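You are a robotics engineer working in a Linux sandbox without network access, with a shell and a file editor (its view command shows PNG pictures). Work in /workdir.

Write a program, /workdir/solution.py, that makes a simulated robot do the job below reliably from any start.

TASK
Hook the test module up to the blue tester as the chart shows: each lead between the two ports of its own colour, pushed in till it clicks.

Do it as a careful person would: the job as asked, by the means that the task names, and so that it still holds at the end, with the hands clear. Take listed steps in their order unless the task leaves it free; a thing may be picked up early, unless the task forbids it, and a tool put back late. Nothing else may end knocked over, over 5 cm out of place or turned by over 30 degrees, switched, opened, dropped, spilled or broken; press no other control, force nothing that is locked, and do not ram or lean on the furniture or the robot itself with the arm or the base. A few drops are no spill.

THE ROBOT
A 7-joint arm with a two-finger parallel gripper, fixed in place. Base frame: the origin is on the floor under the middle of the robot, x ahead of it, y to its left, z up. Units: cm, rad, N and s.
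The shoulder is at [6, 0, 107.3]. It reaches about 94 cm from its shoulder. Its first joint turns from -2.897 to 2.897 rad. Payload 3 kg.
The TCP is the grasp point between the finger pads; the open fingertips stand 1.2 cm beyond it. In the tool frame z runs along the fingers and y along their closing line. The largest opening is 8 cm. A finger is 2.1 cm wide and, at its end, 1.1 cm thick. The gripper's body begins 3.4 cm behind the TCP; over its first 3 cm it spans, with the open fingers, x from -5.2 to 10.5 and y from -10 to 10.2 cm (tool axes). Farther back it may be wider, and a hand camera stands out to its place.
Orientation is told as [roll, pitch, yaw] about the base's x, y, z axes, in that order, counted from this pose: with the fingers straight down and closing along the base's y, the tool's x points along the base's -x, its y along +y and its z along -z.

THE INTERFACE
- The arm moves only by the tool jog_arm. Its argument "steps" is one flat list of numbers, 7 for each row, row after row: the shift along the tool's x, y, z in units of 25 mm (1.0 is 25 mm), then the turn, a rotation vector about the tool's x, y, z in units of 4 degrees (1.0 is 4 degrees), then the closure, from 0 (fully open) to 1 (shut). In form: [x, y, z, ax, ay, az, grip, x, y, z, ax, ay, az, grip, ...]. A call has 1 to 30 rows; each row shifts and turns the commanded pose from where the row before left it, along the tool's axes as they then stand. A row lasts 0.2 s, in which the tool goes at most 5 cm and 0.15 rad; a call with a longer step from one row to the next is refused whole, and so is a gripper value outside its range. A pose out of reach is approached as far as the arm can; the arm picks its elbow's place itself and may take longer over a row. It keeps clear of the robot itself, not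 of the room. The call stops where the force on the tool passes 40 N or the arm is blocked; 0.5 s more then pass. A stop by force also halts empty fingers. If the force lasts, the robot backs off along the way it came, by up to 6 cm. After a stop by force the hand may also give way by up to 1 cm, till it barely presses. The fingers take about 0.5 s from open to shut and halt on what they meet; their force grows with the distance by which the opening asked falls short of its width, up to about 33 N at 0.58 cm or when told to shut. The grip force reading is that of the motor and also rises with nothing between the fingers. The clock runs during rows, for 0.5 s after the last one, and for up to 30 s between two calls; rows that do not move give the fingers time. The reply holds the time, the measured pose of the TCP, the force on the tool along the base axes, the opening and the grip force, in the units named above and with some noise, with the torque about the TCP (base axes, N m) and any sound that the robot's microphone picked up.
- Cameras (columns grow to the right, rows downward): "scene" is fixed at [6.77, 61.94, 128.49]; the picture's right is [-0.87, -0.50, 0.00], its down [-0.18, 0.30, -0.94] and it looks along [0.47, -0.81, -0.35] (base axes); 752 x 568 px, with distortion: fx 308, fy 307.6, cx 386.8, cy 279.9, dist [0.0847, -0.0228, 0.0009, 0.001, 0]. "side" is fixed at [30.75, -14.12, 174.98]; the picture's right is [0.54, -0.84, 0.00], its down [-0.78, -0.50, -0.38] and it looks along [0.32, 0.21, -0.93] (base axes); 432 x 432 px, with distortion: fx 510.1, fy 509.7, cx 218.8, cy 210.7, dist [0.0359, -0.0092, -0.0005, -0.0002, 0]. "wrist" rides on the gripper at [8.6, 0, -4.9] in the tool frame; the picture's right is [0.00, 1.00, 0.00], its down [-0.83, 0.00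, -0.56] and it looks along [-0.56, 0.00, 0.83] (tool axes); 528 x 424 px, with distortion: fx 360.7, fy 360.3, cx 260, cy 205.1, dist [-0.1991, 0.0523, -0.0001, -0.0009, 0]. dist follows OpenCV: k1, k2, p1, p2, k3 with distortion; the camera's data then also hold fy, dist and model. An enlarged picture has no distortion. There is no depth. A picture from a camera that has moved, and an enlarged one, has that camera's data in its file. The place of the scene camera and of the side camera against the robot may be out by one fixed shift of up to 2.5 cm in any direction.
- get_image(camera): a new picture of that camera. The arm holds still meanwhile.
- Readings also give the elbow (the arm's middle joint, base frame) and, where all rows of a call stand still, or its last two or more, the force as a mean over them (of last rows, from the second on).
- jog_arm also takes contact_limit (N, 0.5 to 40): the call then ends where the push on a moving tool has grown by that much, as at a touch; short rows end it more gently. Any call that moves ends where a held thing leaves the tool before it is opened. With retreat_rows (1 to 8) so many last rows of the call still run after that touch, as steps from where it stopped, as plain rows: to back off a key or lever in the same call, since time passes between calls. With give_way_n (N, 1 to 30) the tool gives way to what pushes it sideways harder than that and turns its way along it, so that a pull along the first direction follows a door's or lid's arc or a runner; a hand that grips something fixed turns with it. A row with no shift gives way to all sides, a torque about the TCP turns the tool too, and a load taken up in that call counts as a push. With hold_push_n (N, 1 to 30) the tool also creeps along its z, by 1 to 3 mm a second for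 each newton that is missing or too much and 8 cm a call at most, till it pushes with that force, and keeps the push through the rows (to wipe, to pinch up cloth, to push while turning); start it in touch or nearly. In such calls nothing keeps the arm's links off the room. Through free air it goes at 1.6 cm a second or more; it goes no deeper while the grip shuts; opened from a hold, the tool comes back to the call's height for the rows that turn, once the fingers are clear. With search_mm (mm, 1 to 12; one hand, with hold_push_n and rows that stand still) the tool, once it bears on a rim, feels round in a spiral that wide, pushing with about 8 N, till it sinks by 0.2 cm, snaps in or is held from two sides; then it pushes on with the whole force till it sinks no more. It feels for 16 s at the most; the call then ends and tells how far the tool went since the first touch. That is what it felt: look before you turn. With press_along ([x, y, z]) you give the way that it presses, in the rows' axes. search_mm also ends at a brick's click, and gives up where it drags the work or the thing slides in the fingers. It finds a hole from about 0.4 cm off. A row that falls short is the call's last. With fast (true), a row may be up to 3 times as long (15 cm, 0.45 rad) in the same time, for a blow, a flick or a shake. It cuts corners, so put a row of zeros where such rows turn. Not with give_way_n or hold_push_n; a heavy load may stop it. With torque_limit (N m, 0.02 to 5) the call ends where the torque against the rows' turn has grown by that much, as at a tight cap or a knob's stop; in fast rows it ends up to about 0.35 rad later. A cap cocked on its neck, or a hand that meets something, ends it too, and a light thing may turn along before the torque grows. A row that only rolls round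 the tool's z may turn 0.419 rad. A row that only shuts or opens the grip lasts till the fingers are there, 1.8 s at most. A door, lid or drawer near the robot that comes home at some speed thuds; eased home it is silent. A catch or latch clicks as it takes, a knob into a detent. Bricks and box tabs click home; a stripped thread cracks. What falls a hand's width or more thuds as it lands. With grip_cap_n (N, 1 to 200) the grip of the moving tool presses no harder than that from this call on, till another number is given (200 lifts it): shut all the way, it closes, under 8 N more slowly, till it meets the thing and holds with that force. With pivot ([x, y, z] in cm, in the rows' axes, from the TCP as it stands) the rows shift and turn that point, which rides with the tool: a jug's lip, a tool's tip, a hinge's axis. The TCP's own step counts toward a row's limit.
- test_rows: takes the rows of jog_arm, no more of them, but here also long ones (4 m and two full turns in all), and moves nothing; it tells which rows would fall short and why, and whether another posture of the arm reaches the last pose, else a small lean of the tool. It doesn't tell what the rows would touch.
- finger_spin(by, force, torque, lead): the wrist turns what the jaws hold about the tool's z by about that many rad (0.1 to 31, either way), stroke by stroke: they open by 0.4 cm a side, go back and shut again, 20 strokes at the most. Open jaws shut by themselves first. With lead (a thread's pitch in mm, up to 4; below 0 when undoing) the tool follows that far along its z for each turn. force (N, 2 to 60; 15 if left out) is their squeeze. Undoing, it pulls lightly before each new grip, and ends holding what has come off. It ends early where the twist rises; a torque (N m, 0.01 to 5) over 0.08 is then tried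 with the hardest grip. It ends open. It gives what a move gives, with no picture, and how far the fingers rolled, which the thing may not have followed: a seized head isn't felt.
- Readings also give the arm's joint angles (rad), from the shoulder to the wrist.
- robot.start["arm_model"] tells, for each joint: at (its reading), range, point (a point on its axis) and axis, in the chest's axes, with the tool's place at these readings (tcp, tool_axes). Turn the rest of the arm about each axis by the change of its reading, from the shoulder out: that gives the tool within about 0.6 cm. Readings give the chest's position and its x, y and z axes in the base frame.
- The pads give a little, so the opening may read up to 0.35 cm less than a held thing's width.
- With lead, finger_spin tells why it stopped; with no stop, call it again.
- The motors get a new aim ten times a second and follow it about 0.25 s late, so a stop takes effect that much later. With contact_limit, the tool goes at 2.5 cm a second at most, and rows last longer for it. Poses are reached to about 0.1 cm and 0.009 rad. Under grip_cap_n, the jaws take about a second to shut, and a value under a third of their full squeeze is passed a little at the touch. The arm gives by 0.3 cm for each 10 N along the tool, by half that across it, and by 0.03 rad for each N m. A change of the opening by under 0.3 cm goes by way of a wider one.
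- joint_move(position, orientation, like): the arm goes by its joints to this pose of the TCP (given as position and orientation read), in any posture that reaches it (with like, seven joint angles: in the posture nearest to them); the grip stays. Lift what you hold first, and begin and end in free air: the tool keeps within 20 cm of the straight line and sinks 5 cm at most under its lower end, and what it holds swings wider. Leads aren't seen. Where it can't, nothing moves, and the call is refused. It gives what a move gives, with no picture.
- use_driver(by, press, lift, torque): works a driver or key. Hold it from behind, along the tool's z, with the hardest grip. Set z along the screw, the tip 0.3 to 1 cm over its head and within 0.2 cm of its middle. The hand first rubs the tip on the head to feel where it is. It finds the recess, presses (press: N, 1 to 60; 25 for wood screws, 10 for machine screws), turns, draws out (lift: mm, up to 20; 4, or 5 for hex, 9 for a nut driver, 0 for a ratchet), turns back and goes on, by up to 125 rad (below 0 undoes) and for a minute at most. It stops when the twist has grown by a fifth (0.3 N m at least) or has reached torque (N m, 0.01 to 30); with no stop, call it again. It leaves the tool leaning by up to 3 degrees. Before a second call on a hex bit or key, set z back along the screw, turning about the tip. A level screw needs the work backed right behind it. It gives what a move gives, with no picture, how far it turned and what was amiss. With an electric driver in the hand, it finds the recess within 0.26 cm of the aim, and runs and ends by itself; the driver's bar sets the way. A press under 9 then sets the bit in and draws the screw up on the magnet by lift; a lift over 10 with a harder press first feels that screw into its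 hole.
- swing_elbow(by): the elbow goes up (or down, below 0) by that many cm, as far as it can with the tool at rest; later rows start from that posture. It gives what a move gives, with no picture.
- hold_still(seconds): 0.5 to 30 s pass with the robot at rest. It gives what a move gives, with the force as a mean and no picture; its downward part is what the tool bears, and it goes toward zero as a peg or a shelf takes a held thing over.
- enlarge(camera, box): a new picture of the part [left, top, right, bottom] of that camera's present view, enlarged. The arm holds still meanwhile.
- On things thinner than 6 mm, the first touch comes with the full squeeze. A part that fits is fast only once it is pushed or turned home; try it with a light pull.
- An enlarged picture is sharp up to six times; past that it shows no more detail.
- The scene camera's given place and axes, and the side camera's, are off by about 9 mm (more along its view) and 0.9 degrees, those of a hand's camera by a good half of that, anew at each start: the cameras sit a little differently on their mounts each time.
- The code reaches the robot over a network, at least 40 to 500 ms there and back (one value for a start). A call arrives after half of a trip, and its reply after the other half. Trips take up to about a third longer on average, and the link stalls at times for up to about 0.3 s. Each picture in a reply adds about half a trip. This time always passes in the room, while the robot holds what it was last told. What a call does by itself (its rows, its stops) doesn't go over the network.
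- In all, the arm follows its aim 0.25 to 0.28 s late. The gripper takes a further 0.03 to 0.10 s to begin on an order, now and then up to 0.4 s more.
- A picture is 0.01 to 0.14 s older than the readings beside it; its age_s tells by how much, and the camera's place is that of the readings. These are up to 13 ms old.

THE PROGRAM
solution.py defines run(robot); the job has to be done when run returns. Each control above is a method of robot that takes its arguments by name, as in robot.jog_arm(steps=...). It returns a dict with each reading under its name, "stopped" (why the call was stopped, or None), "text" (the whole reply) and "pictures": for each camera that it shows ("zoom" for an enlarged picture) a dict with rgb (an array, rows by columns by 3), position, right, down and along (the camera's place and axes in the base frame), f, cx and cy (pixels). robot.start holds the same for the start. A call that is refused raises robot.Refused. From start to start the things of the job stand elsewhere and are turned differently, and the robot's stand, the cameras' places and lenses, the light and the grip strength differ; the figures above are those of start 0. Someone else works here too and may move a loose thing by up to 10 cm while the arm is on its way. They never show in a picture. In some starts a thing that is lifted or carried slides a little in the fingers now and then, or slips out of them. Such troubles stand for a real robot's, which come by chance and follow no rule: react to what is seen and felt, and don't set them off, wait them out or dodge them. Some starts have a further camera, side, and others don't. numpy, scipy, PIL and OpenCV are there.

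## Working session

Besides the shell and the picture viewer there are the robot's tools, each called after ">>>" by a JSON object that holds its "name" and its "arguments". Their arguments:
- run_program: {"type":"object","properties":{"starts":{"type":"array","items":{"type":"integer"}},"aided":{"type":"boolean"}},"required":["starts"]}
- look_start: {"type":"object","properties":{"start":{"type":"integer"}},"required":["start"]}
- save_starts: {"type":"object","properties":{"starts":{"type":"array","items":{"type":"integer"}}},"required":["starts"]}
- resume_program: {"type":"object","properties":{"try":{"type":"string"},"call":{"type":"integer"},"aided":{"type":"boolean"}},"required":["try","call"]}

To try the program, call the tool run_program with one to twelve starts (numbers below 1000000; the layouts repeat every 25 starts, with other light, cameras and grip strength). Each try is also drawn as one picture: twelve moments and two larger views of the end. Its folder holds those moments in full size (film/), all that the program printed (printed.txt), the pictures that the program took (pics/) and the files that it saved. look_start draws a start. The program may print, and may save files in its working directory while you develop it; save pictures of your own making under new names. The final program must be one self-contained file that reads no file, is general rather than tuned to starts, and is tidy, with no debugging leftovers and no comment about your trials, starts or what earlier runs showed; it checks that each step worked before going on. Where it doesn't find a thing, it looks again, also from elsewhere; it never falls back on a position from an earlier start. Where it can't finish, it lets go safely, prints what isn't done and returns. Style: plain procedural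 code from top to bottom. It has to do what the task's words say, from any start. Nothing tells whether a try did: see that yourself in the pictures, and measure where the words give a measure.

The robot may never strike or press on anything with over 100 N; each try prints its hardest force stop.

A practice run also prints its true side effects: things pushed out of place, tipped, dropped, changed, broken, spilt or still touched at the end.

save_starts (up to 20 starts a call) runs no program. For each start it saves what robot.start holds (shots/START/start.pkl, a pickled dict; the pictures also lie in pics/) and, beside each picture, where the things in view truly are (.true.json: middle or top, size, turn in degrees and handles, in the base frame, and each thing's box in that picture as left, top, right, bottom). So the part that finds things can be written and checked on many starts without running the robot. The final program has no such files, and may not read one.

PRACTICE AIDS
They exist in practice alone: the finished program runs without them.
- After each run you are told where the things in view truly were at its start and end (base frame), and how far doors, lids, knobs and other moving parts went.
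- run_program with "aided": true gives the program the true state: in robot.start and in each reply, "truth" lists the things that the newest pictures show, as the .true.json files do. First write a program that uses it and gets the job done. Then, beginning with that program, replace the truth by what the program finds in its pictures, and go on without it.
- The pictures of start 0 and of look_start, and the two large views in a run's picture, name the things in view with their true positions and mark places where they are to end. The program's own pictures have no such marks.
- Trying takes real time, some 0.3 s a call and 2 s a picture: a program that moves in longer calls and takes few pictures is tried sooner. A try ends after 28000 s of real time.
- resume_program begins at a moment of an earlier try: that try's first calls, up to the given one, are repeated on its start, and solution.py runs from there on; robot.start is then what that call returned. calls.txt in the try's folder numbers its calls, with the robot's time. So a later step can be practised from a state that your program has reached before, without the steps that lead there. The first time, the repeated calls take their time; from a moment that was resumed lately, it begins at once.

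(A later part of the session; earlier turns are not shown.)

```bash
cd /workdir; cat dev/p2.py
```

```text
# ---------------------------------------------------------------- finding the plugs

def sample(image, pixels):
    """Values of an image at fractional (column, row) places; 0 outside it."""
    return ndimage.map_coordinates(image, [pixels[..., 1], pixels[..., 0]], order=1, mode="constant")


def make_plug(colour, middle, heading, rise=0.0, in_port=False):
    return SimpleNamespace(colour=colour, middle=np.array(middle, float), heading=heading, rise=rise,
                           in_port=in_port, seen=True, covered=False)


def plug_points(plug, points):
    return plug.middle + np.array(points, float) @ frame(plug.heading, plug.rise).T


def seated_plug(job, kind, colour):
    box = job.boxes[kind]
    return make_plug(colour, port_place(box, colour) - BODY_LENGTH / 2 * ahead(box.heading), box.heading, in_port=True)


def ports_in_use(job, colour):
    return [port_place(box, colour) for box in job.boxes.values() if (box.kind, colour) in job.seated]


def plug_block(plug):
    """A plug with its pin and boot as a block: (middle, axes, low corner, high corner)."""
    radius = BODY_RADIUS[plug.colour]
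    tail = BOOT_LENGTH + 0.7 * plug.in_port
    return (plug.middle, frame(plug.heading), np.array([-BODY_LENGTH / 2 - tail, -radius, -radius]),
            np.array([BODY_LENGTH / 2 + PIN_LENGTH[plug.colour], radius, radius]))


def body_and_pin(plug):
    """A loose plug as two blocks; its boot gives way and is left out."""
    middle, axes, low, high = plug_block(plug)
    return [(middle, axes, low + [0.8, 0.0, 0.0], np.r_[BODY_LENGTH / 2, high[1:]]),
            (middle, axes, np.array([0.0, -0.45, -0.3]), np.array([high[0], 0.45, 0.3]))]


def box_block(box):
    size = BOX_KINDS[box.kind]
    return (box.middle, frame(box.heading), np.array([0.0, -size["width"] / 2, -PORT_HEIGHT]),
            np.array([size["depth"], size["width"] / 2, size["height"] - PORT_HEIGHT]))


def fixed_blocks(job):
    """The boxes and the plugs that sit in them."""
    return [box_block(box) for box in job.boxes.values()] + [plug_block(seated_plug(job, *port)) for port in job.seated]


def body_corners(colour):
    turn = np.radians(np.arange(22.5, 360, 45))
    radius = BODY_RADIUS[colour] / np.cos(np.radians(22.5))
    half = BODY_LENGTH / 2
    rings = ((-half, 0.76), (-half + 0.3, 1.0), (half - 0.1, 1.0), (half, 0.92))
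    return np.array([[x, radius * scale * np.cos(a), radius * scale * np.sin(a)] for x, scale in rings for a in turn])


def outline_edges(job, view, plug, reach):
    """Points on the outline of a plug's body, each with its outward normal in the picture and
    the pixel within `reach` where its colour ends; also the share of points that found one."""
    corners = body_corners(plug.colour)
    pixels = project(view, job.mount, plug_points(plug, corners))
    hull = cv2.convexHull(pixels.astype(np.float32), returnPoints=False)[:, 0]
    scale = view.lens[0, 0] / np.linalg.norm(plug.middle - view.place)
    points, normals = [], []
    for a, b in zip(hull, np.roll(hull, -1)):
        edge = pixels[b] - pixels[a]
        normal = np.array([edge[1], -edge[0]]) / (np.linalg.norm(edge) + 1e-9)
        normal *= np.sign(normal @ (pixels[a] - pixels.mean(0)))
        count = int(np.linalg.norm(edge) / scale / 0.2 + 0.5)
        for share in (np.arange(count) + 0.5) / max(count, 1):
            points.append(corners[a] + share * (corners[b] - corners[a]))
            normals.append(normal)
    if not points:
        return np.zeros((0, 3)), np.zeros((0, 2)), np.zeros((0, 2)), 0.0
    points, normals = np.array(points), np.array(normals)
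    spots = project(view, job.mount, plug_points(plug, points))
    tail = project(view, job.mount, plug_points(plug, [[-BODY_LENGTH / 2 - x, 0, 0] for x in (0.1, 0.5, 1.0, 1.6)]))
    open_side = np.linalg.norm(spots[:, None] - tail, axis=2).min(1) > 0.68 * scale
    if plug.in_port:
        open_side &= points[:, 0] < 0.7
    points, normals, spots = points[open_side], normals[open_side], spots[open_side]
    offsets = np.linspace(-1, 1, 25) * max(reach * scale, 2.0)
    profile = sample(view.maps[plug.colour], spots[:, None] + offsets[:, None] * normals[:, None]) - 0.5
    falls = (profile[:, :-1] > 0) & (profile[:, 1:] <= 0)
    nearest = np.where(falls, np.abs(offsets[:-1] + offsets[1:]), np.inf).argmin(1)
    each = np.arange(len(spots))
    inner, outer = profile[each, nearest], profile[each, nearest + 1]
    depth = offsets[nearest] + (offsets[1] - offsets[0]) * inner / np.maximum(inner - outer, 1e-6)
    edges = spots + depth[:, None] * normals
    rows, columns = view.bench.shape
    found = falls.any(1) & (edges > 1.5).all(1) & (edges < [columns - 2.5, rows - 2.5]).all(1)
    share = np.sum(found & (np.abs(depth) < 0.1 * scale + 0.7)) / max(len(spots), 1)
    return points[found], normals[found], edges[found], share


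def fit_plug(job, views, guess, slack=(5.0, 5.0, 0.02, 90.0, 0.3)):
    """Fit a plug's body to its outline in the pictures.

    `slack` says how far it may well be from the guess: ahead, left, up, in heading and in rise.
    The result's quality is the share of its outline that lies on an edge, in the worst picture.
    """
    axes = frame(guess.heading)

    def moved(values):
        return make_plug(guess.colour, guess.middle + axes @ values[:3], guess.heading + values[3],
                         guess.rise + values[4], guess.in_port)

    def errors(values):
        plug = moved(values)
        parts = [values / slack]
        for view, (points, normals, edges, _) in zip(views, found):
            gap = np.sum((project(view, job.mount, plug_points(plug, points)) - edges) * normals, axis=1)
            gap *= np.linalg.norm(guess.middle - view.place) / view.lens[0, 0] / 0.08
            parts.append(0.5 * gap / (1 + gap * gap) ** 0.3)
        return np.concatenate(parts)

    values = np.zeros(5)
    for reach in (0.8, 0.6, 0.4, 0.25):
        found = [outline_edges(job, view, moved(values), reach) for view in views]
        values = least_squares(errors, values, x_scale=[0.1, 0.1, 0.1, 3, 3], max_nfev=6).x
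    plug = moved(values)
    plug.quality = min(outline_edges(job, view, plug, 0.25)[3] for view in views)
    return plug


def port_is_empty(job, view, port):
    """Whether the picture shows the whole ring of this port, or the bench where the rear of its plug would be."""
    body = [[x, y, 0.0] for x in (-1.4, -0.9, -0.4) for y in (-0.4, 0.0, 0.4)]
    pixels = project(view, job.mount, plug_points(seated_plug(job, *port), body))
    rings = [(match.kind, match.colour) for match in match_discs(job, view, 0.4)]
    return port in rings or sample(view.bench, pixels).mean() > 0.5


def tail_evidence(job, view, plug):
    """How much the picture shows a boot and a lead behind this plug rather than in front of it."""
    evidence = 0.0
    for way in (-1, 1):
        def seen(image, distances, height):
            points = [[way * (BODY_LENGTH / 2 + x), y, height] for x in distances for y in (-0.2, 0.0, 0.2)]
            return sample(image, project(view, job.mount, plug_points(plug, points))).reshape(-1, 3)
        evidence -= way * (seen(view.maps["black"], (0.5, 0.7, 0.9), 0.35).mean()
                           + seen(view.maps[plug.colour], (1.5, 1.9, 2.3), 0.0).max(1).mean())
    return evidence


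def open_bench(job, view):
    """Mask of the pixels that show the bench top or something loose on it."""
    outlines = cv2.findContours(cv2.erode((view.bench > 0.5).astype(np.uint8), np.ones((5, 5), np.uint8)),
                                cv2.RETR_EXTERNAL, cv2.CHAIN_APPROX_SIMPLE)[0]
    outlines = [outline for outline in outlines if cv2.contourArea(outline) > 600]
    mask = np.zeros(view.bench.shape, np.uint8)
    if outlines:
        cv2.fillConvexPoly(mask, cv2.convexHull(np.vstack(outlines)), 1)
    rows, columns = np.mgrid[0:mask.shape[0]:2, 0:mask.shape[1]:2]
    place, lines = sight_lines(view, job.mount, np.c_[columns.ravel(), rows.ravel()])
    hidden = lines[:, 2] > -0.1
    for middle, axes, low, high in fixed_blocks(job):
        start, way = (place - middle) @ axes, lines @ axes + 1e-9
        first, second = (low - 0.2 - start) / way, (high + 0.2 - start) / way
        enter, leave = np.minimum(first, second).max(1), np.maximum(first, second).min(1)
        hidden |= (enter < leave) & (leave > 0)
    hidden = cv2.resize(hidden.reshape(rows.shape).astype(np.uint8), mask.shape[::-1], interpolation=cv2.INTER_NEAREST)
    for side in (-1, 1):
        finger = [[x, side * (view.opening / 2 + y), z] for x in (-1.4, 1.4) for y, z in ((-0.3, 1.5), (1.5, 1.5), (-0.3, -3.4), (3.0, -3.4))]
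        pixels = project(view, job.mount, view.tcp + np.array(finger) @ view.tool.T)
        cv2.fillConvexPoly(mask, cv2.convexHull(pixels.astype(np.int32)), 0)
    return mask * (1 - hidden)


def map_points(job, height):
    """The cells of the bench map, which lies in front of the boxes, as places in the room."""
    forward, left = np.meshgrid(np.arange(-48, 16, MAP_CELL), np.arange(-66, 66, MAP_CELL), indexing="ij")
    return job.centre + forward[..., None] * ahead(job.heading) + left[..., None] * leftward(job.heading) + height * UP


def map_cells(job, points):
    local = (np.array(points) - job.centre) @ frame(job.heading)
    return np.stack([local[..., 1] + 66, local[..., 0] + 48], axis=-1) / MAP_CELL


def on_map(job, image, points):
    return sample(image, map_cells(job, points))


def flatten(job, view, height):
    """The picture's colour maps, and how well each cell is seen, laid on a level plane."""
    points = map_points(job, height)
    pixels = project(view, job.mount, points).astype(np.float32)
    layers = {name: cv2.remap(image.astype(np.float32) * view.usable, pixels, None, cv2.INTER_LINEAR)
              for name, image in {**view.leads, "bench": view.bench, "seen": view.usable}.items()}
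    offset = points - view.place
    distance = np.linalg.norm(offset, axis=2)
    layers["seen"] = (layers["seen"] > 0.99) * (offset @ view.axes[:, 2] > 0.6 * distance) / distance
    return layers


def is_covered(job, view, plug):
    """Whether a lead of another colour lies across the plug's body or pin."""
    radius = BODY_RADIUS[plug.colour]
    top = [[x, y, radius] for x in np.arange(-1.3, 1.4, 0.2) for y in (-0.3, 0.0, 0.3)]
    pixels = project(view, job.mount, plug_points(plug, top))
    own = sample(view.maps[plug.colour], pixels)
    other = np.max([sample(view.maps[colour], pixels) for colour in COLOURS if colour != plug.colour], axis=0)
    return bool(np.sum((own < 0.4) & (other > 0.6)) >= 4)


def find_plugs(job, view, colours):
    """The loose plugs of these colours that one picture shows."""
    layers = flatten(job, view, 1.0)
    points = map_points(job, 1.0)
    plugs = []
    for colour in colours:
        solid = ((layers[colour] > 0.5) & (layers["seen"] > 0)).astype(np.uint8)
        bridged = cv2.morphologyEx(solid, cv2.MORPH_CLOSE, cv2.getStructuringElement(cv2.MORPH_ELLIPSE, (9, 9)))
        solid |= bridged & (layers["bench"] < 0.5)
        thickness = cv2.distanceTransform(solid, cv2.DIST_L2, 5) * MAP_CELL
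        cores, count = ndimage.label(thickness > 0.62 * BODY_RADIUS[colour] + 0.05)
        for core in range(1, count + 1):
            cells = points[cores == core]
            if not 12 <= len(cells) <= 600:
                continue
            middle = cells.mean(0)
            middle[2] = job.bench + BODY_RADIUS[colour]
            longest = heading_of(np.linalg.svd(cells - cells.mean(0), full_matrices=False)[2][0])
            fits = []
            for turns in ((0, 180), (45, 90, 135, 225, 270, 315)):
                if not any(fit.quality > 0.7 for fit in fits):
                    fits += [fit_plug(job, [view], make_plug(colour, middle, longest + turn)) for turn in turns]
            for fit in fits:
                fit.tail = tail_evidence(job, view, fit)
            plug = max(fits, key=lambda fit: fit.quality + 0.25 * fit.tail)
            if plug.quality > 0.5 and plug.tail > 0:
                plug.score = plug.quality + 0.25 * plug.tail - 0.005 * np.linalg.norm(plug.middle - view.place)
                plug.covered = is_covered(job, view, plug)
                plugs.append(plug)
    return plugs


def map_hanging_leads(job, views, colour):
    """Map of where a lead may hang in the air on its way down from a port."""
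    ground = map_points(job, 0.0)[::2, ::2]
    hanging = np.zeros(ground.shape[:2], np.float32)
    ports = ports_in_use(job, colour)
    if ports:
        distance = np.min([np.linalg.norm((ground - port)[..., :2], axis=2) for port in ports], axis=0)
        for height in np.arange(1.0, 5.3, 0.5):
            near = (distance < 27.0 - 3.2 * height) & (distance > 12.0 - 3.0 * height)
            shown, denied = 0.0, 0.0
            for view in views:
                pixels = project(view, job.mount, ground[near] + height * UP)
                usable = sample(view.usable, pixels)
                shown = np.maximum(shown, usable * sample(view.leads[colour], pixels))
                denied = np.maximum(denied, usable * sample(view.bare, pixels))
            hanging[near] = np.maximum(hanging[near], shown * (1 - denied))
    hanging = cv2.morphologyEx(hanging, cv2.MORPH_CLOSE, np.ones((3, 3)))
    return cv2.resize(hanging, job.map["seen"].shape[::-1])


def read_bench(job, views):
    """Merge pictures into maps of the leads and a list of the loose plugs; returns whether all were found."""
    wanted = {colour: sum((kind, colour) not in job.seated for kind in BOX_KINDS) for colour in COLOURS}
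    for view in views:
        if not hasattr(view, "plugs"):
            view.usable = open_bench(job, view).astype(np.float32)
            view.leads = {**view.maps, "black": cv2.morphologyEx(view.maps["black"], cv2.MORPH_OPEN, np.ones((3, 3)))}
            view.bare = cv2.erode(view.bench.astype(np.float32), np.ones((3, 3)))
            view.flat = flatten(job, view, 0.3)
            view.plugs = find_plugs(job, view, [colour for colour in COLOURS if wanted[colour]])
    nearest = np.argmax([view.flat["seen"] for view in views], axis=0)
    job.map = {name: np.choose(nearest, [view.flat[name] for view in views]) for name in views[0].flat}
    hanging = {colour: map_hanging_leads(job, views, colour) for colour in COLOURS}
    job.others_lying, job.others_hanging = ({colour: np.max([maps[other] for other in COLOURS if other != colour], axis=0)
                                             for colour in COLOURS} for maps in (job.map, hanging))
    top = np.zeros(job.map["seen"].shape, np.uint8)
    cv2.fillConvexPoly(top, cv2.convexHull(cv2.findNonZero((job.map["seen"] > 0).astype(np.uint8))), 1)
    job.inland = cv2.distanceTransform(top, cv2.DIST_L2, 5) * MAP_CELL
    job.plugs = []
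    for plug in sorted((plug for view in views for plug in view.plugs), key=lambda plug: -plug.score):
        same = [other for other in job.plugs if other.colour == plug.colour]
        if len(same) < wanted[plug.colour] and all(np.linalg.norm(other.middle - plug.middle) > 2.0 for other in same):
            job.plugs.append(plug)
    return len(job.plugs) == sum(wanted.values())


def map_box_feet(job):
    """Map of the strip along the front of each box, where a lead is lost in its shadow."""
    feet = np.zeros(job.inland.shape, np.uint8)
    for box in job.boxes.values():
        half = BOX_KINDS[box.kind]["width"] / 2
        ends = map_cells(job, box.middle + np.array([[-0.4, -half, 0.0], [-0.4, half, 0.0]]) @ frame(box.heading).T)
        cv2.line(feet, *ends.round().astype(int).tolist(), 1, 4)
    return feet


def cheapest_path(costs, start, goal):
    """The (column, row) cells on the cheapest way across a grid of costs."""
    flat, width = costs.ravel(), costs.shape[1]
    steps = {1: 1.0, width - 1: 1.4, width: 1.0, width + 1: 1.4}
    graph = sparse.diags([(flat[:-step] + flat[step:]) * length for step, length in steps.items()], list(steps))
    first, last = (np.ravel_multi_index(np.round(cell[::-1]).astype(int), costs.shape, mode="clip") for cell in (start, goal))
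    onward = dijkstra(graph.tocsr(), directed=False, indices=last, return_predecessors=True)[1]
    path = [first]
    while path[-1] != last:
        path.append(onward[path[-1]])
    return np.stack(np.unravel_index(path, costs.shape)[::-1], axis=1)


def boot_end(plug):
    return plug.middle - (BODY_LENGTH / 2 + BOOT_LENGTH) * ahead(plug.heading)


def trace_lead(job, plug):
    """Places one cm apart along the lead, from a plug's boot on, each with the lead's heading there.

    The lead is taken to run to its other end along its own colour or, failing that, where it may be hidden.
    """
    points = map_points(job, plug.middle[2] - job.bench)[::2, ::2]
    own = cv2.GaussianBlur(job.map[plug.colour], (0, 0), 1.0)[::2, ::2]
    hidden = np.maximum(1.0 - job.map["bench"], map_box_feet(job))[::2, ::2]
    anchors = ports_in_use(job, plug.colour)
    for anchor in anchors:
        hidden[np.linalg.norm(points - anchor, axis=2) < 14.0] = 1.0
    ends = anchors + [boot_end(other) for other in job.plugs if other.colour == plug.colour and other is not plug]
    start = boot_end(plug) - 0.3 * ahead(plug.heading)
    cells = cheapest_path(1.0 / (0.02 + own ** 2 + 0.04 * hidden), *map_cells(job, [start, (ends + [job.centre])[0]]) / 2)
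    line = ndimage.gaussian_filter1d(points[cells[:, 1], cells[:, 0]], 2.0, axis=0, mode="nearest")
    line = np.vstack([boot_end(plug), line])
    along = np.r_[0.0, np.cumsum(np.linalg.norm(np.diff(line, axis=0), axis=1))]
    places = np.stack([np.interp(np.arange(0.0, np.clip(along[-1], 2.0, 45.0)), along, part) for part in line.T], axis=1)
    return [(place, heading_of(way)) for place, way in zip(places, np.gradient(places, axis=0))]


def guess_plug(job, colour):
    """A stand-in for a plug that is out of sight, put where its lead was seen last, or None."""
    lead = cv2.dilate(job.map[colour], np.ones((3, 3)))[::3, ::3] > 0.5
    pieces, count = ndimage.label(cv2.dilate(lead.astype(np.uint8), np.ones((7, 7))))
    if not count:
        return None
    near = pieces == np.bincount(pieces[lead]).argmax()
    lead &= near
    points = map_points(job, BODY_RADIUS[colour])[::3, ::3]
    other_ends = [plug.middle for plug in job.plugs if plug.colour == colour] + ports_in_use(job, colour)
    distance = np.where(lead, np.linalg.norm(points - (other_ends + [job.centre])[0], axis=2), np.inf)
    reached, steps = distance == distance.min(), np.zeros(lead.shape)
    for _ in range(300):
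        steps += ~reached
        reached = ndimage.binary_dilation(reached, mask=near)
    end, before = (points[lead & (steps >= steps[lead].max() - span)].mean(0) for span in (2, 14))
    heading = heading_of(end - before)
    plug = make_plug(colour, end - BODY_LENGTH / 2 * ahead(heading), heading)
    plug.seen = False
    return plug
```

```bash
cd /workdir; sed -n 1,440p dev/p3.py
```

```text
# ---------------------------------------------------------------- room for the hand

@functools.lru_cache(maxsize=None)
def hand_points(opening):
    """Points over the surface of the fingers, their slides, the gripper's body and the camera, in tool axes."""
    fingers = [[x, side * (opening / 2 + share * (1.6 - 0.42 * z)), z]
               for side in (-1, 1) for x in (-1.05, 0.0, 1.05) for share in (0.0, 1.0) for z in (1.2, 0.3, -0.6, -2.0)]
    fingers += [[x, side * (opening / 2 + y), -2.6] for side in (-1, 1) for x in (-1.1, 0.0, 1.1) for y in (3.8, 5.0, 6.2)]
    body = [[x, y, z] for x, z, half in HAND_EDGES for y in np.linspace(-half, half, 2 * int(half / 1.6) + 3)]
    return np.array(fingers + body)


def clearance(points, blocks):
    """The least gap between points and blocks; a block counts as reaching down to the bench."""
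    if not blocks:
        return np.inf
    middles, axes, lows, highs = (np.array(part) for part in zip(*blocks))
    local = (points[None] - middles[:, None]) @ axes
    outside = np.maximum(lows[:, None] - local, local - highs[:, None])
    outside[..., 2] = local[..., 2] - highs[:, None, 2]
    deepest = np.maximum(np.maximum(outside[..., 0], outside[..., 1]), outside[..., 2]).min()
    if deepest <= 0:
        return float(deepest)
    outside = np.maximum(outside, 0.0)
    return float(np.sqrt(np.einsum("bpi,bpi->bp", outside, outside).min()))


def gap_to_boxes(job, place):
    return clearance(np.r_[place[:2], job.bench][None], [box_block(box) for box in job.boxes.values()])


def gap_to_edge(job, place):
    return on_map(job, job.inland, [place])[0]


def other_plugs(job, plug):
    return [other for other in job.plugs if other.port != plug.port]


def plug_blocks(plugs):
    return [block for plug in plugs if plug.seen for block in body_and_pin(plug)]


def way_is_clear(job, poses, points, margin=0.5):
    """Whether points that ride with the tool pass the boxes and seated plugs along these poses."""
    blocks = fixed_blocks(job)
    for (start, first), (end, last) in zip(poses, poses[1:]):
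        turn = Rotation.from_matrix(first.T @ last).as_rotvec()
        count = int(np.linalg.norm(end - start) / 1.5 + np.linalg.norm(turn) / 0.12) + 2
        for share in np.linspace(0.0, 1.0, count):
            axes = first @ cv2.Rodrigues(turn * share)[0]
            if clearance(start + share * (end - start) + points @ axes.T, blocks) < margin:
                return False
    return True


def in_reach(job, poses):
    return all(posture_for(job, *pose) is not None for pose in poses)


def times_failed(job, position, axes):
    """How often the hand has already come down in vain at about this pose."""
    return sum(np.linalg.norm(position - place) < 1.6 and np.trace(axes.T @ turn) > 2.96 for place, turn in job.failed)


# ---------------------------------------------------------------- planning

def nominal_hold(colour, tilt, behind):
    """Where the middle of a plug sits in the tool's axes when it was picked up from the bench."""
    depth = 1.2 * np.cos(np.radians(tilt)) + 1.05 * np.sin(np.radians(tilt)) + TIP_GAP - BODY_RADIUS[colour]
    return hand_axes(0.0, tilt).T @ [behind, 0.0, -depth]


def plan_seating(job, port, tilt, held):
    """The hand's pose with a held plug home in its port, rolled about the plug as far as room demands.

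    More room is asked for at a port where a push has already been in vain.
    """
    kind, colour = port
    box = job.boxes[kind]
    middle = seated_plug(job, kind, colour).middle
    blocks = [box_block(other) for other in job.boxes.values() if other is not box]
    blocks += [plug_block(seated_plug(job, *other)) for other in job.seated - {port}]
    seatings = []
    for lean in range(-36, 37, 3):
        axes = hand_axes(box.heading, tilt, lean)
        position = middle - axes @ held
        points = position + hand_points(2 * BODY_RADIUS[colour] + 0.6) @ axes.T
        room = min(clearance(points, blocks) - 0.5 * min(job.vain_pushes[port], 2),
                   clearance(points, [box_block(box)]) + 0.4, points[:, 2].min() - job.bench - 0.3)
        seatings.append(SimpleNamespace(position=position, axes=axes, cost=0.02 * abs(lean) + 3.0 * max(0.0, 0.7 - room)))
        seatings[-1].lean, seatings[-1].room = lean, room  # DBG
    return min(seatings, key=lambda seating: seating.cost)


def port_grips(kind):
    """(cost, tilt, behind) of the grips for a box; only a well tilted hand clears the tall tester."""
    return ((0.0, 30.0, 0.8),) if kind == "tester" else ((0.0, 20.0, 0.6), (0.3, 30.0, 0.8), (0.3, 10.0, 0.6))


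def make_grip(part, cost, turn, tilt, behind, square=False):
    """A way to hold a plug by its "body", "boot" or "lead", `behind` its middle and with the hand at `turn` to it.

    A `square` grip has to sit on two flats of the body.
    """
    return SimpleNamespace(part=part, cost=cost, turn=turn, tilt=tilt, behind=behind, square=square)


def plugging_grips(job, plug):
    """Grips with which a plug can be pushed home."""
    grips = []
    for cost, tilt, behind in port_grips(plug.port[0]):
        seating = plan_seating(job, plug.port, tilt, nominal_hold(plug.colour, tilt, behind))
        cost += seating.cost + 3.0 * (posture_for(job, seating.position, seating.axes) is None)
        grips += [make_grip("body", cost + 0.07 * abs(turn), turn, tilt, behind, True) for turn in (0, -8, 8, -16, 16)]
    least = min(grip.cost for grip in grips)
    for grip in grips:
        grip.cost -= least
    return [grip for grip in grips if grip.cost < 1.8]


def shifting_grips(job, plug):
    """Grips that are good enough to lay a plug down somewhere else.

    Shutting the fingers turns a plug or bends a lead, so the hand may stand well askew to keep off a box.
    """
    places = [index for index in range(3, min(len(plug.lead), 32), 2)
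              if all(np.linalg.norm(plug.lead[index][0] - port) > 15.0 for port in ports_in_use(job, plug.colour))]
    grips = []
    for turn, flip, tilt in itertools.product((0, -15, 15, -30, 30, -45, 45, -60, 60), (0, 180), (4.0, 17.0, 27.0)):
        cost = 0.015 * tilt + flip / 400
        grips += [make_grip("lead", 1.6 * cost + 0.0002 * turn ** 2 + 0.9 + 0.1 * index, turn + flip, tilt,
                            BODY_LENGTH / 2 + BOOT_LENGTH + index) for index in places]
        cost += 0.0007 * turn ** 2
        if plug.seen and abs(turn) < 50:
            grips.append(make_grip("body", cost, turn + flip, tilt, 0.0))
        if plug.seen and abs(turn) < 20:
            grips += [make_grip("body", cost + 0.25, turn + flip, tilt, behind) for behind in (0.8, -0.8)]
            grips += [make_grip("boot", cost + 1.0, turn + flip, tilt, 3.4)] * (tilt < 20)
    return grips


def lead_beyond(plug, behind):
    """The traced lead from this far behind the plug's middle on."""
    return plug.lead[max(0, round(behind - BODY_LENGTH / 2 - BOOT_LENGTH)):]


def try_grip(job, plug, grip, spare, fixed, loose, margin):
    """The grasp that a grip gives with `spare` room between the fingers, with its cost; None if it does not fit."""
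    radius = dict(body=BODY_RADIUS[plug.colour], boot=0.5, lead=0.45)[grip.part]
    skew = wrap(2 * grip.turn) / 2
    opening = round(2 * radius / np.cos(np.radians(skew)) + 2.1 * np.tan(np.radians(abs(skew))) + spare, 1)
    if grip.part == "lead":
        place, heading = lead_beyond(plug, grip.behind)[0]
        position, heading, tips = np.array(place), heading + 180.0, job.bench
        axes = hand_axes(heading + grip.turn, grip.tilt)
        loose = loose + plug_blocks([plug])
    else:
        position, heading = plug_points(plug, [-grip.behind, 0.0, 0.0]), plug.heading
        tips = max(position[2] - BODY_RADIUS[plug.colour], job.bench) + TIP_GAP - 0.15 * (grip.part == "boot")
        axes = hand_axes(heading + grip.turn, min(grip.tilt + plug.rise * np.cos(np.radians(grip.turn)), 33.0))
    points = hand_points(opening) @ axes.T
    position[2] = tips - points[:, 2].min()
    room = min(clearance(points + position, fixed) - 0.3, clearance(points + position, loose))
    if room < margin:
        return None
    swept = position + np.array([[x, side * y, 1.2] for x in (-1.3, -0.6, 0.0, 0.6, 1.2) for side in (-1, 1)
                                 for y in np.linspace(radius, opening / 2 + 1.2, 8)]) @ axes.T
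    under = position + np.array([[x, side * (opening / 2 + y), 1.2] for x in (-0.8, 0.0, 0.6, 1.1) for side in (-1, 1)
                                 for y in (-0.1, 0.3, 0.7, 1.1)]) @ axes.T
    lying = on_map(job, job.others_lying[plug.colour], swept).mean()
    hanging = on_map(job, job.others_hanging[plug.colour], swept).mean()
    cost = (grip.cost + 0.3 * (spare < 1.0) + 0.8 * max(0.0, 0.6 - room) + 2.5 * times_failed(job, position, axes)
            + (60.0 if grip.part == "lead" or plug.covered else 8.0) * lying + 40.0 * hanging
            + 20.0 * (grip.part == "lead") * on_map(job, job.map[plug.colour], under).mean()
            + 0.2 * max(0.0, 4.0 - gap_to_edge(job, position)) * (grip.part == "lead"))
    return SimpleNamespace(cost=cost, position=position, axes=axes, opening=opening, plug=plug, grip=grip,
                           heading=heading + skew)


def plan_grasp(job, plug, grips, alone=False, margin=0.1):
    """The cheapest of these grips that has room, or None; `alone` takes any and ignores other loose plugs."""
    fixed = fixed_blocks(job)
    loose = [] if alone else plug_blocks(other_plugs(job, plug))
    best, unreachable = None, 0
    for grip, spare in itertools.product(sorted(grips, key=lambda grip: grip.cost), (1.8, 0.9)):
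        if unreachable > 60 or best and (alone or grip.cost >= best.cost):
            break
        grasp = try_grip(job, plug, grip, spare, fixed, loose, margin)
        if grasp and (best is None or grasp.cost < best.cost):
            if in_reach(job, [(grasp.position + height * UP, grasp.axes) for height in (0.0, 9.0)]):
                best, best.grips = grasp, grips
            else:
                unreachable += 1
    return best


def wrist_can_turn(grasp, position, axes):
    """Whether the last joint gets from the grasp to this pose the short way round."""
    return abs(wrist_angle(grasp.position, grasp.axes) - wrist_angle(position, axes)) < 175.0


def must_wait(port, other):
    """Whether a port has to be filled after another one."""
    return PORT_ORDER.index(other) < PORT_ORDER.index(port) and (other[0] == port[0] or other == PORT_ORDER[0])


def is_waiting(job, plug):
    return any(must_wait(plug.port, port) for port in PORT_ORDER if port not in job.seated)


def outward_of(job, port, places):
    """How far places lie to the outer side of a port."""
    box = job.boxes[port[0]]
    outward = leftward(box.heading) * np.sign((box.middle - job.centre) @ leftward(box.heading))
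    return (places - port_place(box, port[1])) @ outward


def map_crowding(job, plug):
    """Map of how much it would hinder the other loose plugs to lay this one, or its lead, on each cell."""
    crowding = np.zeros(job.inland.shape, np.float32)
    for other in other_plugs(job, plug):
        first = must_wait(plug.port, other.port)
        layer = np.zeros_like(crowding)
        lead = [place for place, _ in other.lead]
        for places, radius, weight in ((lead[:22 * first], 2.0, 0.35), (other.zone, 4.6, 0.4),
                                       (lead[:13], 2.0, 0.7 if first else 0.3), (other.zone, 3.2, 1.0)):
            for column, row in map_cells(job, np.reshape(places, (-1, 3))).round().astype(int).tolist():
                cv2.circle(layer, (column, row), round(radius / MAP_CELL), weight, -1)
        crowding += layer * (1.0 if first else 0.5 if is_waiting(job, plug) else 0.3)
    return crowding


def bow_between(start, outward, tails, way, length):
    """Points along leads of this length that leave their start `outward` and arrive at each tail along `way`."""
    share = np.linspace(0.0, 1.0, 18)[:, None, None]
    arm = np.full((len(tails), 1), 24.0)
    for step in (12.0, 6.0, 3.0, 1.5, 0.0):
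        points = ((1 - share) ** 2 * ((1 + 2 * share) * start + 3 * share * arm * outward)
                  + share ** 2 * ((3 - 2 * share) * tails - 3 * (1 - share) * arm * way))
        arm += step * np.sign(length - np.linalg.norm(np.diff(points, axis=0), axis=2).sum(0))[:, None]
    return points


def rate_lead(job, grasp, tails, heading, straight):
    """The cost of ending the curved part of a held lead at each of these tails, and points along that part.

    A lead whose other end is loose should not be pulled, least of all if that draws this end in
    between the ports. One that waits with its other end in a port is best drawn out, as slack would
    bow against the boxes or over the edge of the bench.
    """
    plug = grasp.plug
    anchors, waiting = ports_in_use(job, plug.colour), is_waiting(job, plug)
    lead = lead_beyond(plug, straight)[:18]
    root = lead[-1][0] if len(lead) > 6 else grasp.position - 16.0 * ahead(plug.lead[-1][1] + 180.0)
    span = np.linalg.norm(lead[0][0] - root) if len(lead) > 6 else 14.0
    if anchors and waiting:
        root = anchors[0] - 11.0 * ahead(job.heading) - PORT_HEIGHT * UP
    back = tails - root
    distance = np.linalg.norm(back, axis=1)
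    costs = 0.02 * np.abs(wrap(np.degrees(np.arctan2(back[:, 1], back[:, 0])) - heading))
    if anchors:
        outward = -ahead(job.heading)
        course = bow_between(anchors[0] + (BODY_LENGTH + BOOT_LENGTH) * outward, outward, tails, ahead(heading),
                             LEAD_LENGTH + 2.0 - straight)
        slack = LEAD_LENGTH - straight - np.linalg.norm(tails - anchors[0], axis=1)
        costs += np.where(slack > 4.0, 0.5 * ramp(on_map(job, job.inland, course), 3.0, 0.0).sum(0), np.inf)
        costs += 0.15 * np.abs(slack - 9.0) if waiting else np.maximum(0.05 * (distance - span), 0.15 * (span - distance))
        return costs, course[-7:]
    inner = any(other.colour == plug.colour and outward_of(job, other.port, other.middle) < 5.0
                for other in other_plugs(job, plug))
    costs += np.maximum((0.8 if inner else 0.3) * (distance - span), 0.08 * (span - distance))
    return costs, tails - np.arange(0.0, 15.0, 2.5)[:, None, None] * back / distance[:, None]


def rate_rests(job, grasp):
    """Free places for a held plug as (cost, middle, heading), the best first."""
    plug = grasp.plug
    taken = (job.others_lying[plug.colour] > 0.5) | (job.others_hanging[plug.colour] > 0.5) | (job.inland < 2.0)
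    free = cv2.distanceTransform((~taken).astype(np.uint8), cv2.DIST_L2, 5) * MAP_CELL
    crowding = map_crowding(job, plug)
    straight = max(6.0, grasp.grip.behind + 2.0)
    spots = map_points(job, BODY_RADIUS[plug.colour])[::8, ::8].reshape(-1, 3)
    spots = spots[(np.linalg.norm(spots - plug.middle, axis=1) < 32.0) & (on_map(job, free, spots) > 1.2)]
    radius = np.linalg.norm((spots - SHOULDER)[:, :2], axis=1)
    place_costs = (0.06 * np.abs(np.linalg.norm(spots - plug.middle, axis=1) - 5.0)
                   + 0.4 * np.maximum(0.0, np.abs(radius - 57.0) - 16.0)
                   + 0.3 * np.maximum(0.0, 1.0 - outward_of(job, plug.port, spots)) * is_waiting(job, plug))
    rests = []
    for heading in job.boxes[plug.port[0]].heading + np.arange(-100.0, 101.0, 20.0):
        way = ahead(heading)
        gaps = np.min([on_map(job, free, spots + x * way) for x in (-2.5, -0.7, 1.5)], axis=0)
        tails = spots - straight * way
        inland = np.minimum(on_map(job, job.inland, spots), on_map(job, job.inland, tails - 4.0 * way) + 2.0)
        lead_costs, course = rate_lead(job, grasp, tails, heading, straight)
        course = [*course, *(spots + x * way for x in np.arange(2.0, -straight, -2.0))]
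        costs = (place_costs + lead_costs + np.maximum(0.0, 3.6 - gaps) + 0.3 * np.maximum(0.0, 9.0 - inland)
                 + 0.8 * on_map(job, crowding, course).sum(0))
        rests += [(costs[index], spots[index], heading) for index in np.flatnonzero((gaps > 1.2) & (costs < np.inf))]
    return sorted(rests, key=lambda rest: rest[0])


def plan_rest(job, grasp):
    """The hand's poses that lay a plug where it is easy to pick up again, or None.

    A plug that dangles from its lead is let down nose first and drawn straight.
    """
    plug, behind = grasp.plug, grasp.grip.behind
    fixed, loose = fixed_blocks(job), plug_blocks(other_plugs(job, plug))
    _, tilt, next_behind = port_grips(plug.port[0])[0]
    next_hand = hand_points(4.0) - nominal_hold(plug.colour, tilt, next_behind)
    height = np.clip(0.85 * behind, 9.0, 18.0) if grasp.grip.part == "lead" else 6.0
    unreachable = 0
    for cost, middle, heading in rate_rests(job, grasp)[:3000]:
        next_axes = hand_axes(heading, tilt)
        next_points = middle + next_hand @ next_axes.T
        if clearance(next_points, fixed) < 1.2 or clearance(next_points * [1, 1, 0], fixed[:2]) < 2.0:
            continue
        position = np.r_[(middle - behind * ahead(heading))[:2], grasp.position[2] + 0.15]
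        over = np.r_[(position + max(0.0, behind - 4.5) * ahead(heading))[:2], job.bench + height]
        axes = frame(heading - grasp.heading) @ grasp.axes
        points = position + hand_points(3.6) @ axes.T
        if (clearance(points, fixed) < 0.6 or clearance(np.vstack([points, next_points]), loose) < 0.1
                or not wrist_can_turn(grasp, position, axes)
                or not way_is_clear(job, [(over, axes), (position, axes)], hand_points(2.0))):
            continue
        if in_reach(job, [(position, axes), (over, axes), (middle + 9.0 * UP, next_axes)]):
            return SimpleNamespace(cost=cost, position=position, over=over, axes=axes, middle=middle, heading=heading)
        unreachable += 1
        if unreachable > 40:
            break
    return None


def drag_risk(job, plug, other, behind=0.0):
    """From 0 to 1, how likely it is that lifting a plug from `behind` drags another whose lead lies across its own."""
    own = np.array([plug.middle] + [place for place, _ in plug.lead])
    along = np.arange(0.0, len(own) - 1, 0.2)
    own = np.stack([np.interp(along, range(len(own)), part) for part in own.T], axis=1)
    under = (on_map(job, job.map[other.colour], own) > 0.6) & (on_map(job, job.map[plug.colour], own) < 0.4)
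    line = np.array(other.zone[:3] + [place for place, _ in other.lead[:27]])
    gaps = np.linalg.norm((own[:, None] - line)[..., :2], axis=2)
    risks = (1.0 - np.abs(along - behind) / 26.0) * (1.0 - gaps.argmin(1) / 30.0) * under * (gaps.min(1) < 1.2)
    return float(risks.max(initial=0.0)) * (other.colour != plug.colour)


def lifting_cost(job, plug, behind=0.0):
    """What it costs that lifting a plug may drag others along, at worst off the bench."""
    return sum(drag_risk(job, plug, other, behind) * (7.0 + 8.0 * ramp(gap_to_edge(job, other.middle), 18.0, 8.0))
               for other in other_plugs(job, plug)) * (1.0 + behind / 20.0)


def plan_plugging(job, plug):
    grasp = plan_grasp(job, plug, plugging_grips(job, plug))
    box = job.boxes[plug.port[0]]
    if grasp is None or not wrist_can_turn(grasp, port_place(box, plug.colour), frame(box.heading)):
        return None
    grasp.cost += 3.0 * plug.covered + lifting_cost(job, plug)
    return grasp


def plan_shift(job, plug):
    """The grasp that is best for laying a plug down in a better place, or None."""
    kinds = collections.defaultdict(list)
    lifting = functools.lru_cache(maxsize=None)(lambda behind: lifting_cost(job, plug, behind))
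    for grip in shifting_grips(job, plug):
        grip.cost += lifting(grip.behind * (grip.part == "lead"))
        kinds[abs(grip.turn) > 90, grip.part == "lead"].append(grip)
    grasps = filter(None, (plan_grasp(job, plug, grips) for grips in kinds.values()))
    best = None
    for grasp in sorted(grasps, key=lambda grasp: grasp.cost):
        rest = plan_rest(job, grasp) if best is None or grasp.cost < best.cost else None
        if rest and (best is None or grasp.cost + 0.3 * rest.cost < best.cost):
            best, best.cost = grasp, grasp.cost + 0.3 * rest.cost
    return best


def rate_strokes(job, plug):
    """Ways to draw a plug's lead off the boxes, as (cost, place, its radius, way, across, length)."""
    fixed = fixed_blocks(job)
    box = min(job.boxes.values(), key=lambda box: clearance(plug.middle[None], [box_block(box)]))
    line = np.vstack([plug_points(plug, [[x, 0.0, 0.0] for x in (2.2, 1.2, 0.2, -0.8, -1.8)]),
                      [place for place, _ in plug.lead[:36]]])
    line[:, 2] = job.bench
    hooks = [(1.0, -2, plug.heading, BODY_RADIUS[plug.colour])] * plug.seen
    hooks += [(0.08 * abs(index - 3), index, plug.lead[index][1], 0.28) for index in range(1, min(len(plug.lead), 30), 2)]
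    strokes = []
    for (hook_cost, index, heading, radius), swing in itertools.product(hooks, (0, -30, 30, -60, 60)):
        place, way = line[index + 5], ahead(box.heading + 180.0 + swing)
        across = leftward(heading) * np.sign(leftward(heading) @ way)
        beyond = np.arange(len(line)) - index - 5
        follows = np.where(beyond < 0, np.maximum(0.3, 1.0 + beyond / 14.0), 1.0 - beyond / 12.0)
        reach = np.arange(-0.25, 14.0, 0.5)
        field = line[:, None] + reach[:, None] * way
        lying = on_map(job, job.others_lying[plug.colour], field) * np.where(beyond < 5, 1.0, 0.3)[:, None]
        for length in (2.5, 4.0, 5.5, 7.5, 10.0):
            if across @ way < 0.6 or gap_to_edge(job, place + length * way) < 7.0:
                break
            gap = clearance((place + length * way)[None], fixed)
            moved = np.where(follows > 0, length * follows, -9.0)[:, None]
            track = [place + x * way + y * np.cross(UP, way) for x in np.arange(-3.0, length, 0.5) for y in (-1.2, 0.0, 1.2)]
            cost = (hook_cost + 0.008 * abs(swing) + 2.0 * (1.0 - across @ way)
                    + 0.9 * max(0.0, GRIP_GAP - gap) + 0.15 * max(0.0, 12.5 - gap)
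                    + 0.2 * np.sum(lying * (reach < moved + 0.8)) + 0.08 * np.sum(lying * (reach < moved + 3.2))
                    + 0.5 * on_map(job, job.others_hanging[plug.colour], track).sum())
            strokes.append((cost, place, radius, way, across, length))
    return box, strokes


def plan_rake(job, plug):
    """A stroke of the shut fingers that draws a plug's lead away from the boxes, or None.

    The hand rights itself on the way, as fingers that lean over a lead would wedge it on the bench.
    """
    fixed, loose = fixed_blocks(job), plug_blocks(job.plugs)
    box, strokes = rate_strokes(job, plug)
    strokes = [(cost + 0.005 * abs(turn) + 0.012 * tilt + 0.7 - gap, place, radius + gap, way, across, length + gap, turn, tilt)
               for cost, place, radius, way, across, length in strokes
               for turn in (0, -30, 30) for tilt in (5.0, 14.0, 23.0, 31.0) for gap in (0.7, 0.2)]
    shut = hand_points(0.0)
    best = None
    for cost, place, offset, way, across, length, turn, tilt in sorted(strokes, key=lambda stroke: stroke[0]):
        if best and cost >= best.cost:
            break
        poses = []
        for distance, steepness in ((0.0, tilt), (min(0.13 * tilt, 3.5, length - 0.1), 5.0), (length, 5.0)):
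            axes = hand_axes(box.heading + turn, steepness)
            tips = shut[shut[:, 2] > 1.0] @ axes.T
            low = tips[:, 2].min()
            position = place + distance * way - (np.max(tips @ across - 0.5 * (tips[:, 2] - low)) + offset) * across
            poses.append((np.r_[position[:2], job.bench + 0.12 - low], axes))
        points = poses[0][0] + shut @ poses[0][1].T
        if clearance(points, fixed) < 0.1 or clearance(points, loose) < 0:
            continue
        cost += 2.0 * times_failed(job, *poses[0])
        cost += 10.0 * on_map(job, job.others_lying[plug.colour], points[shut[:, 2] > 1.0]).mean()
        if (best is None or cost < best.cost) and way_is_clear(job, poses, shut, 0.1) and in_reach(job, poses):
            best = SimpleNamespace(cost=cost, poses=poses, way=way, plug=plug)
```

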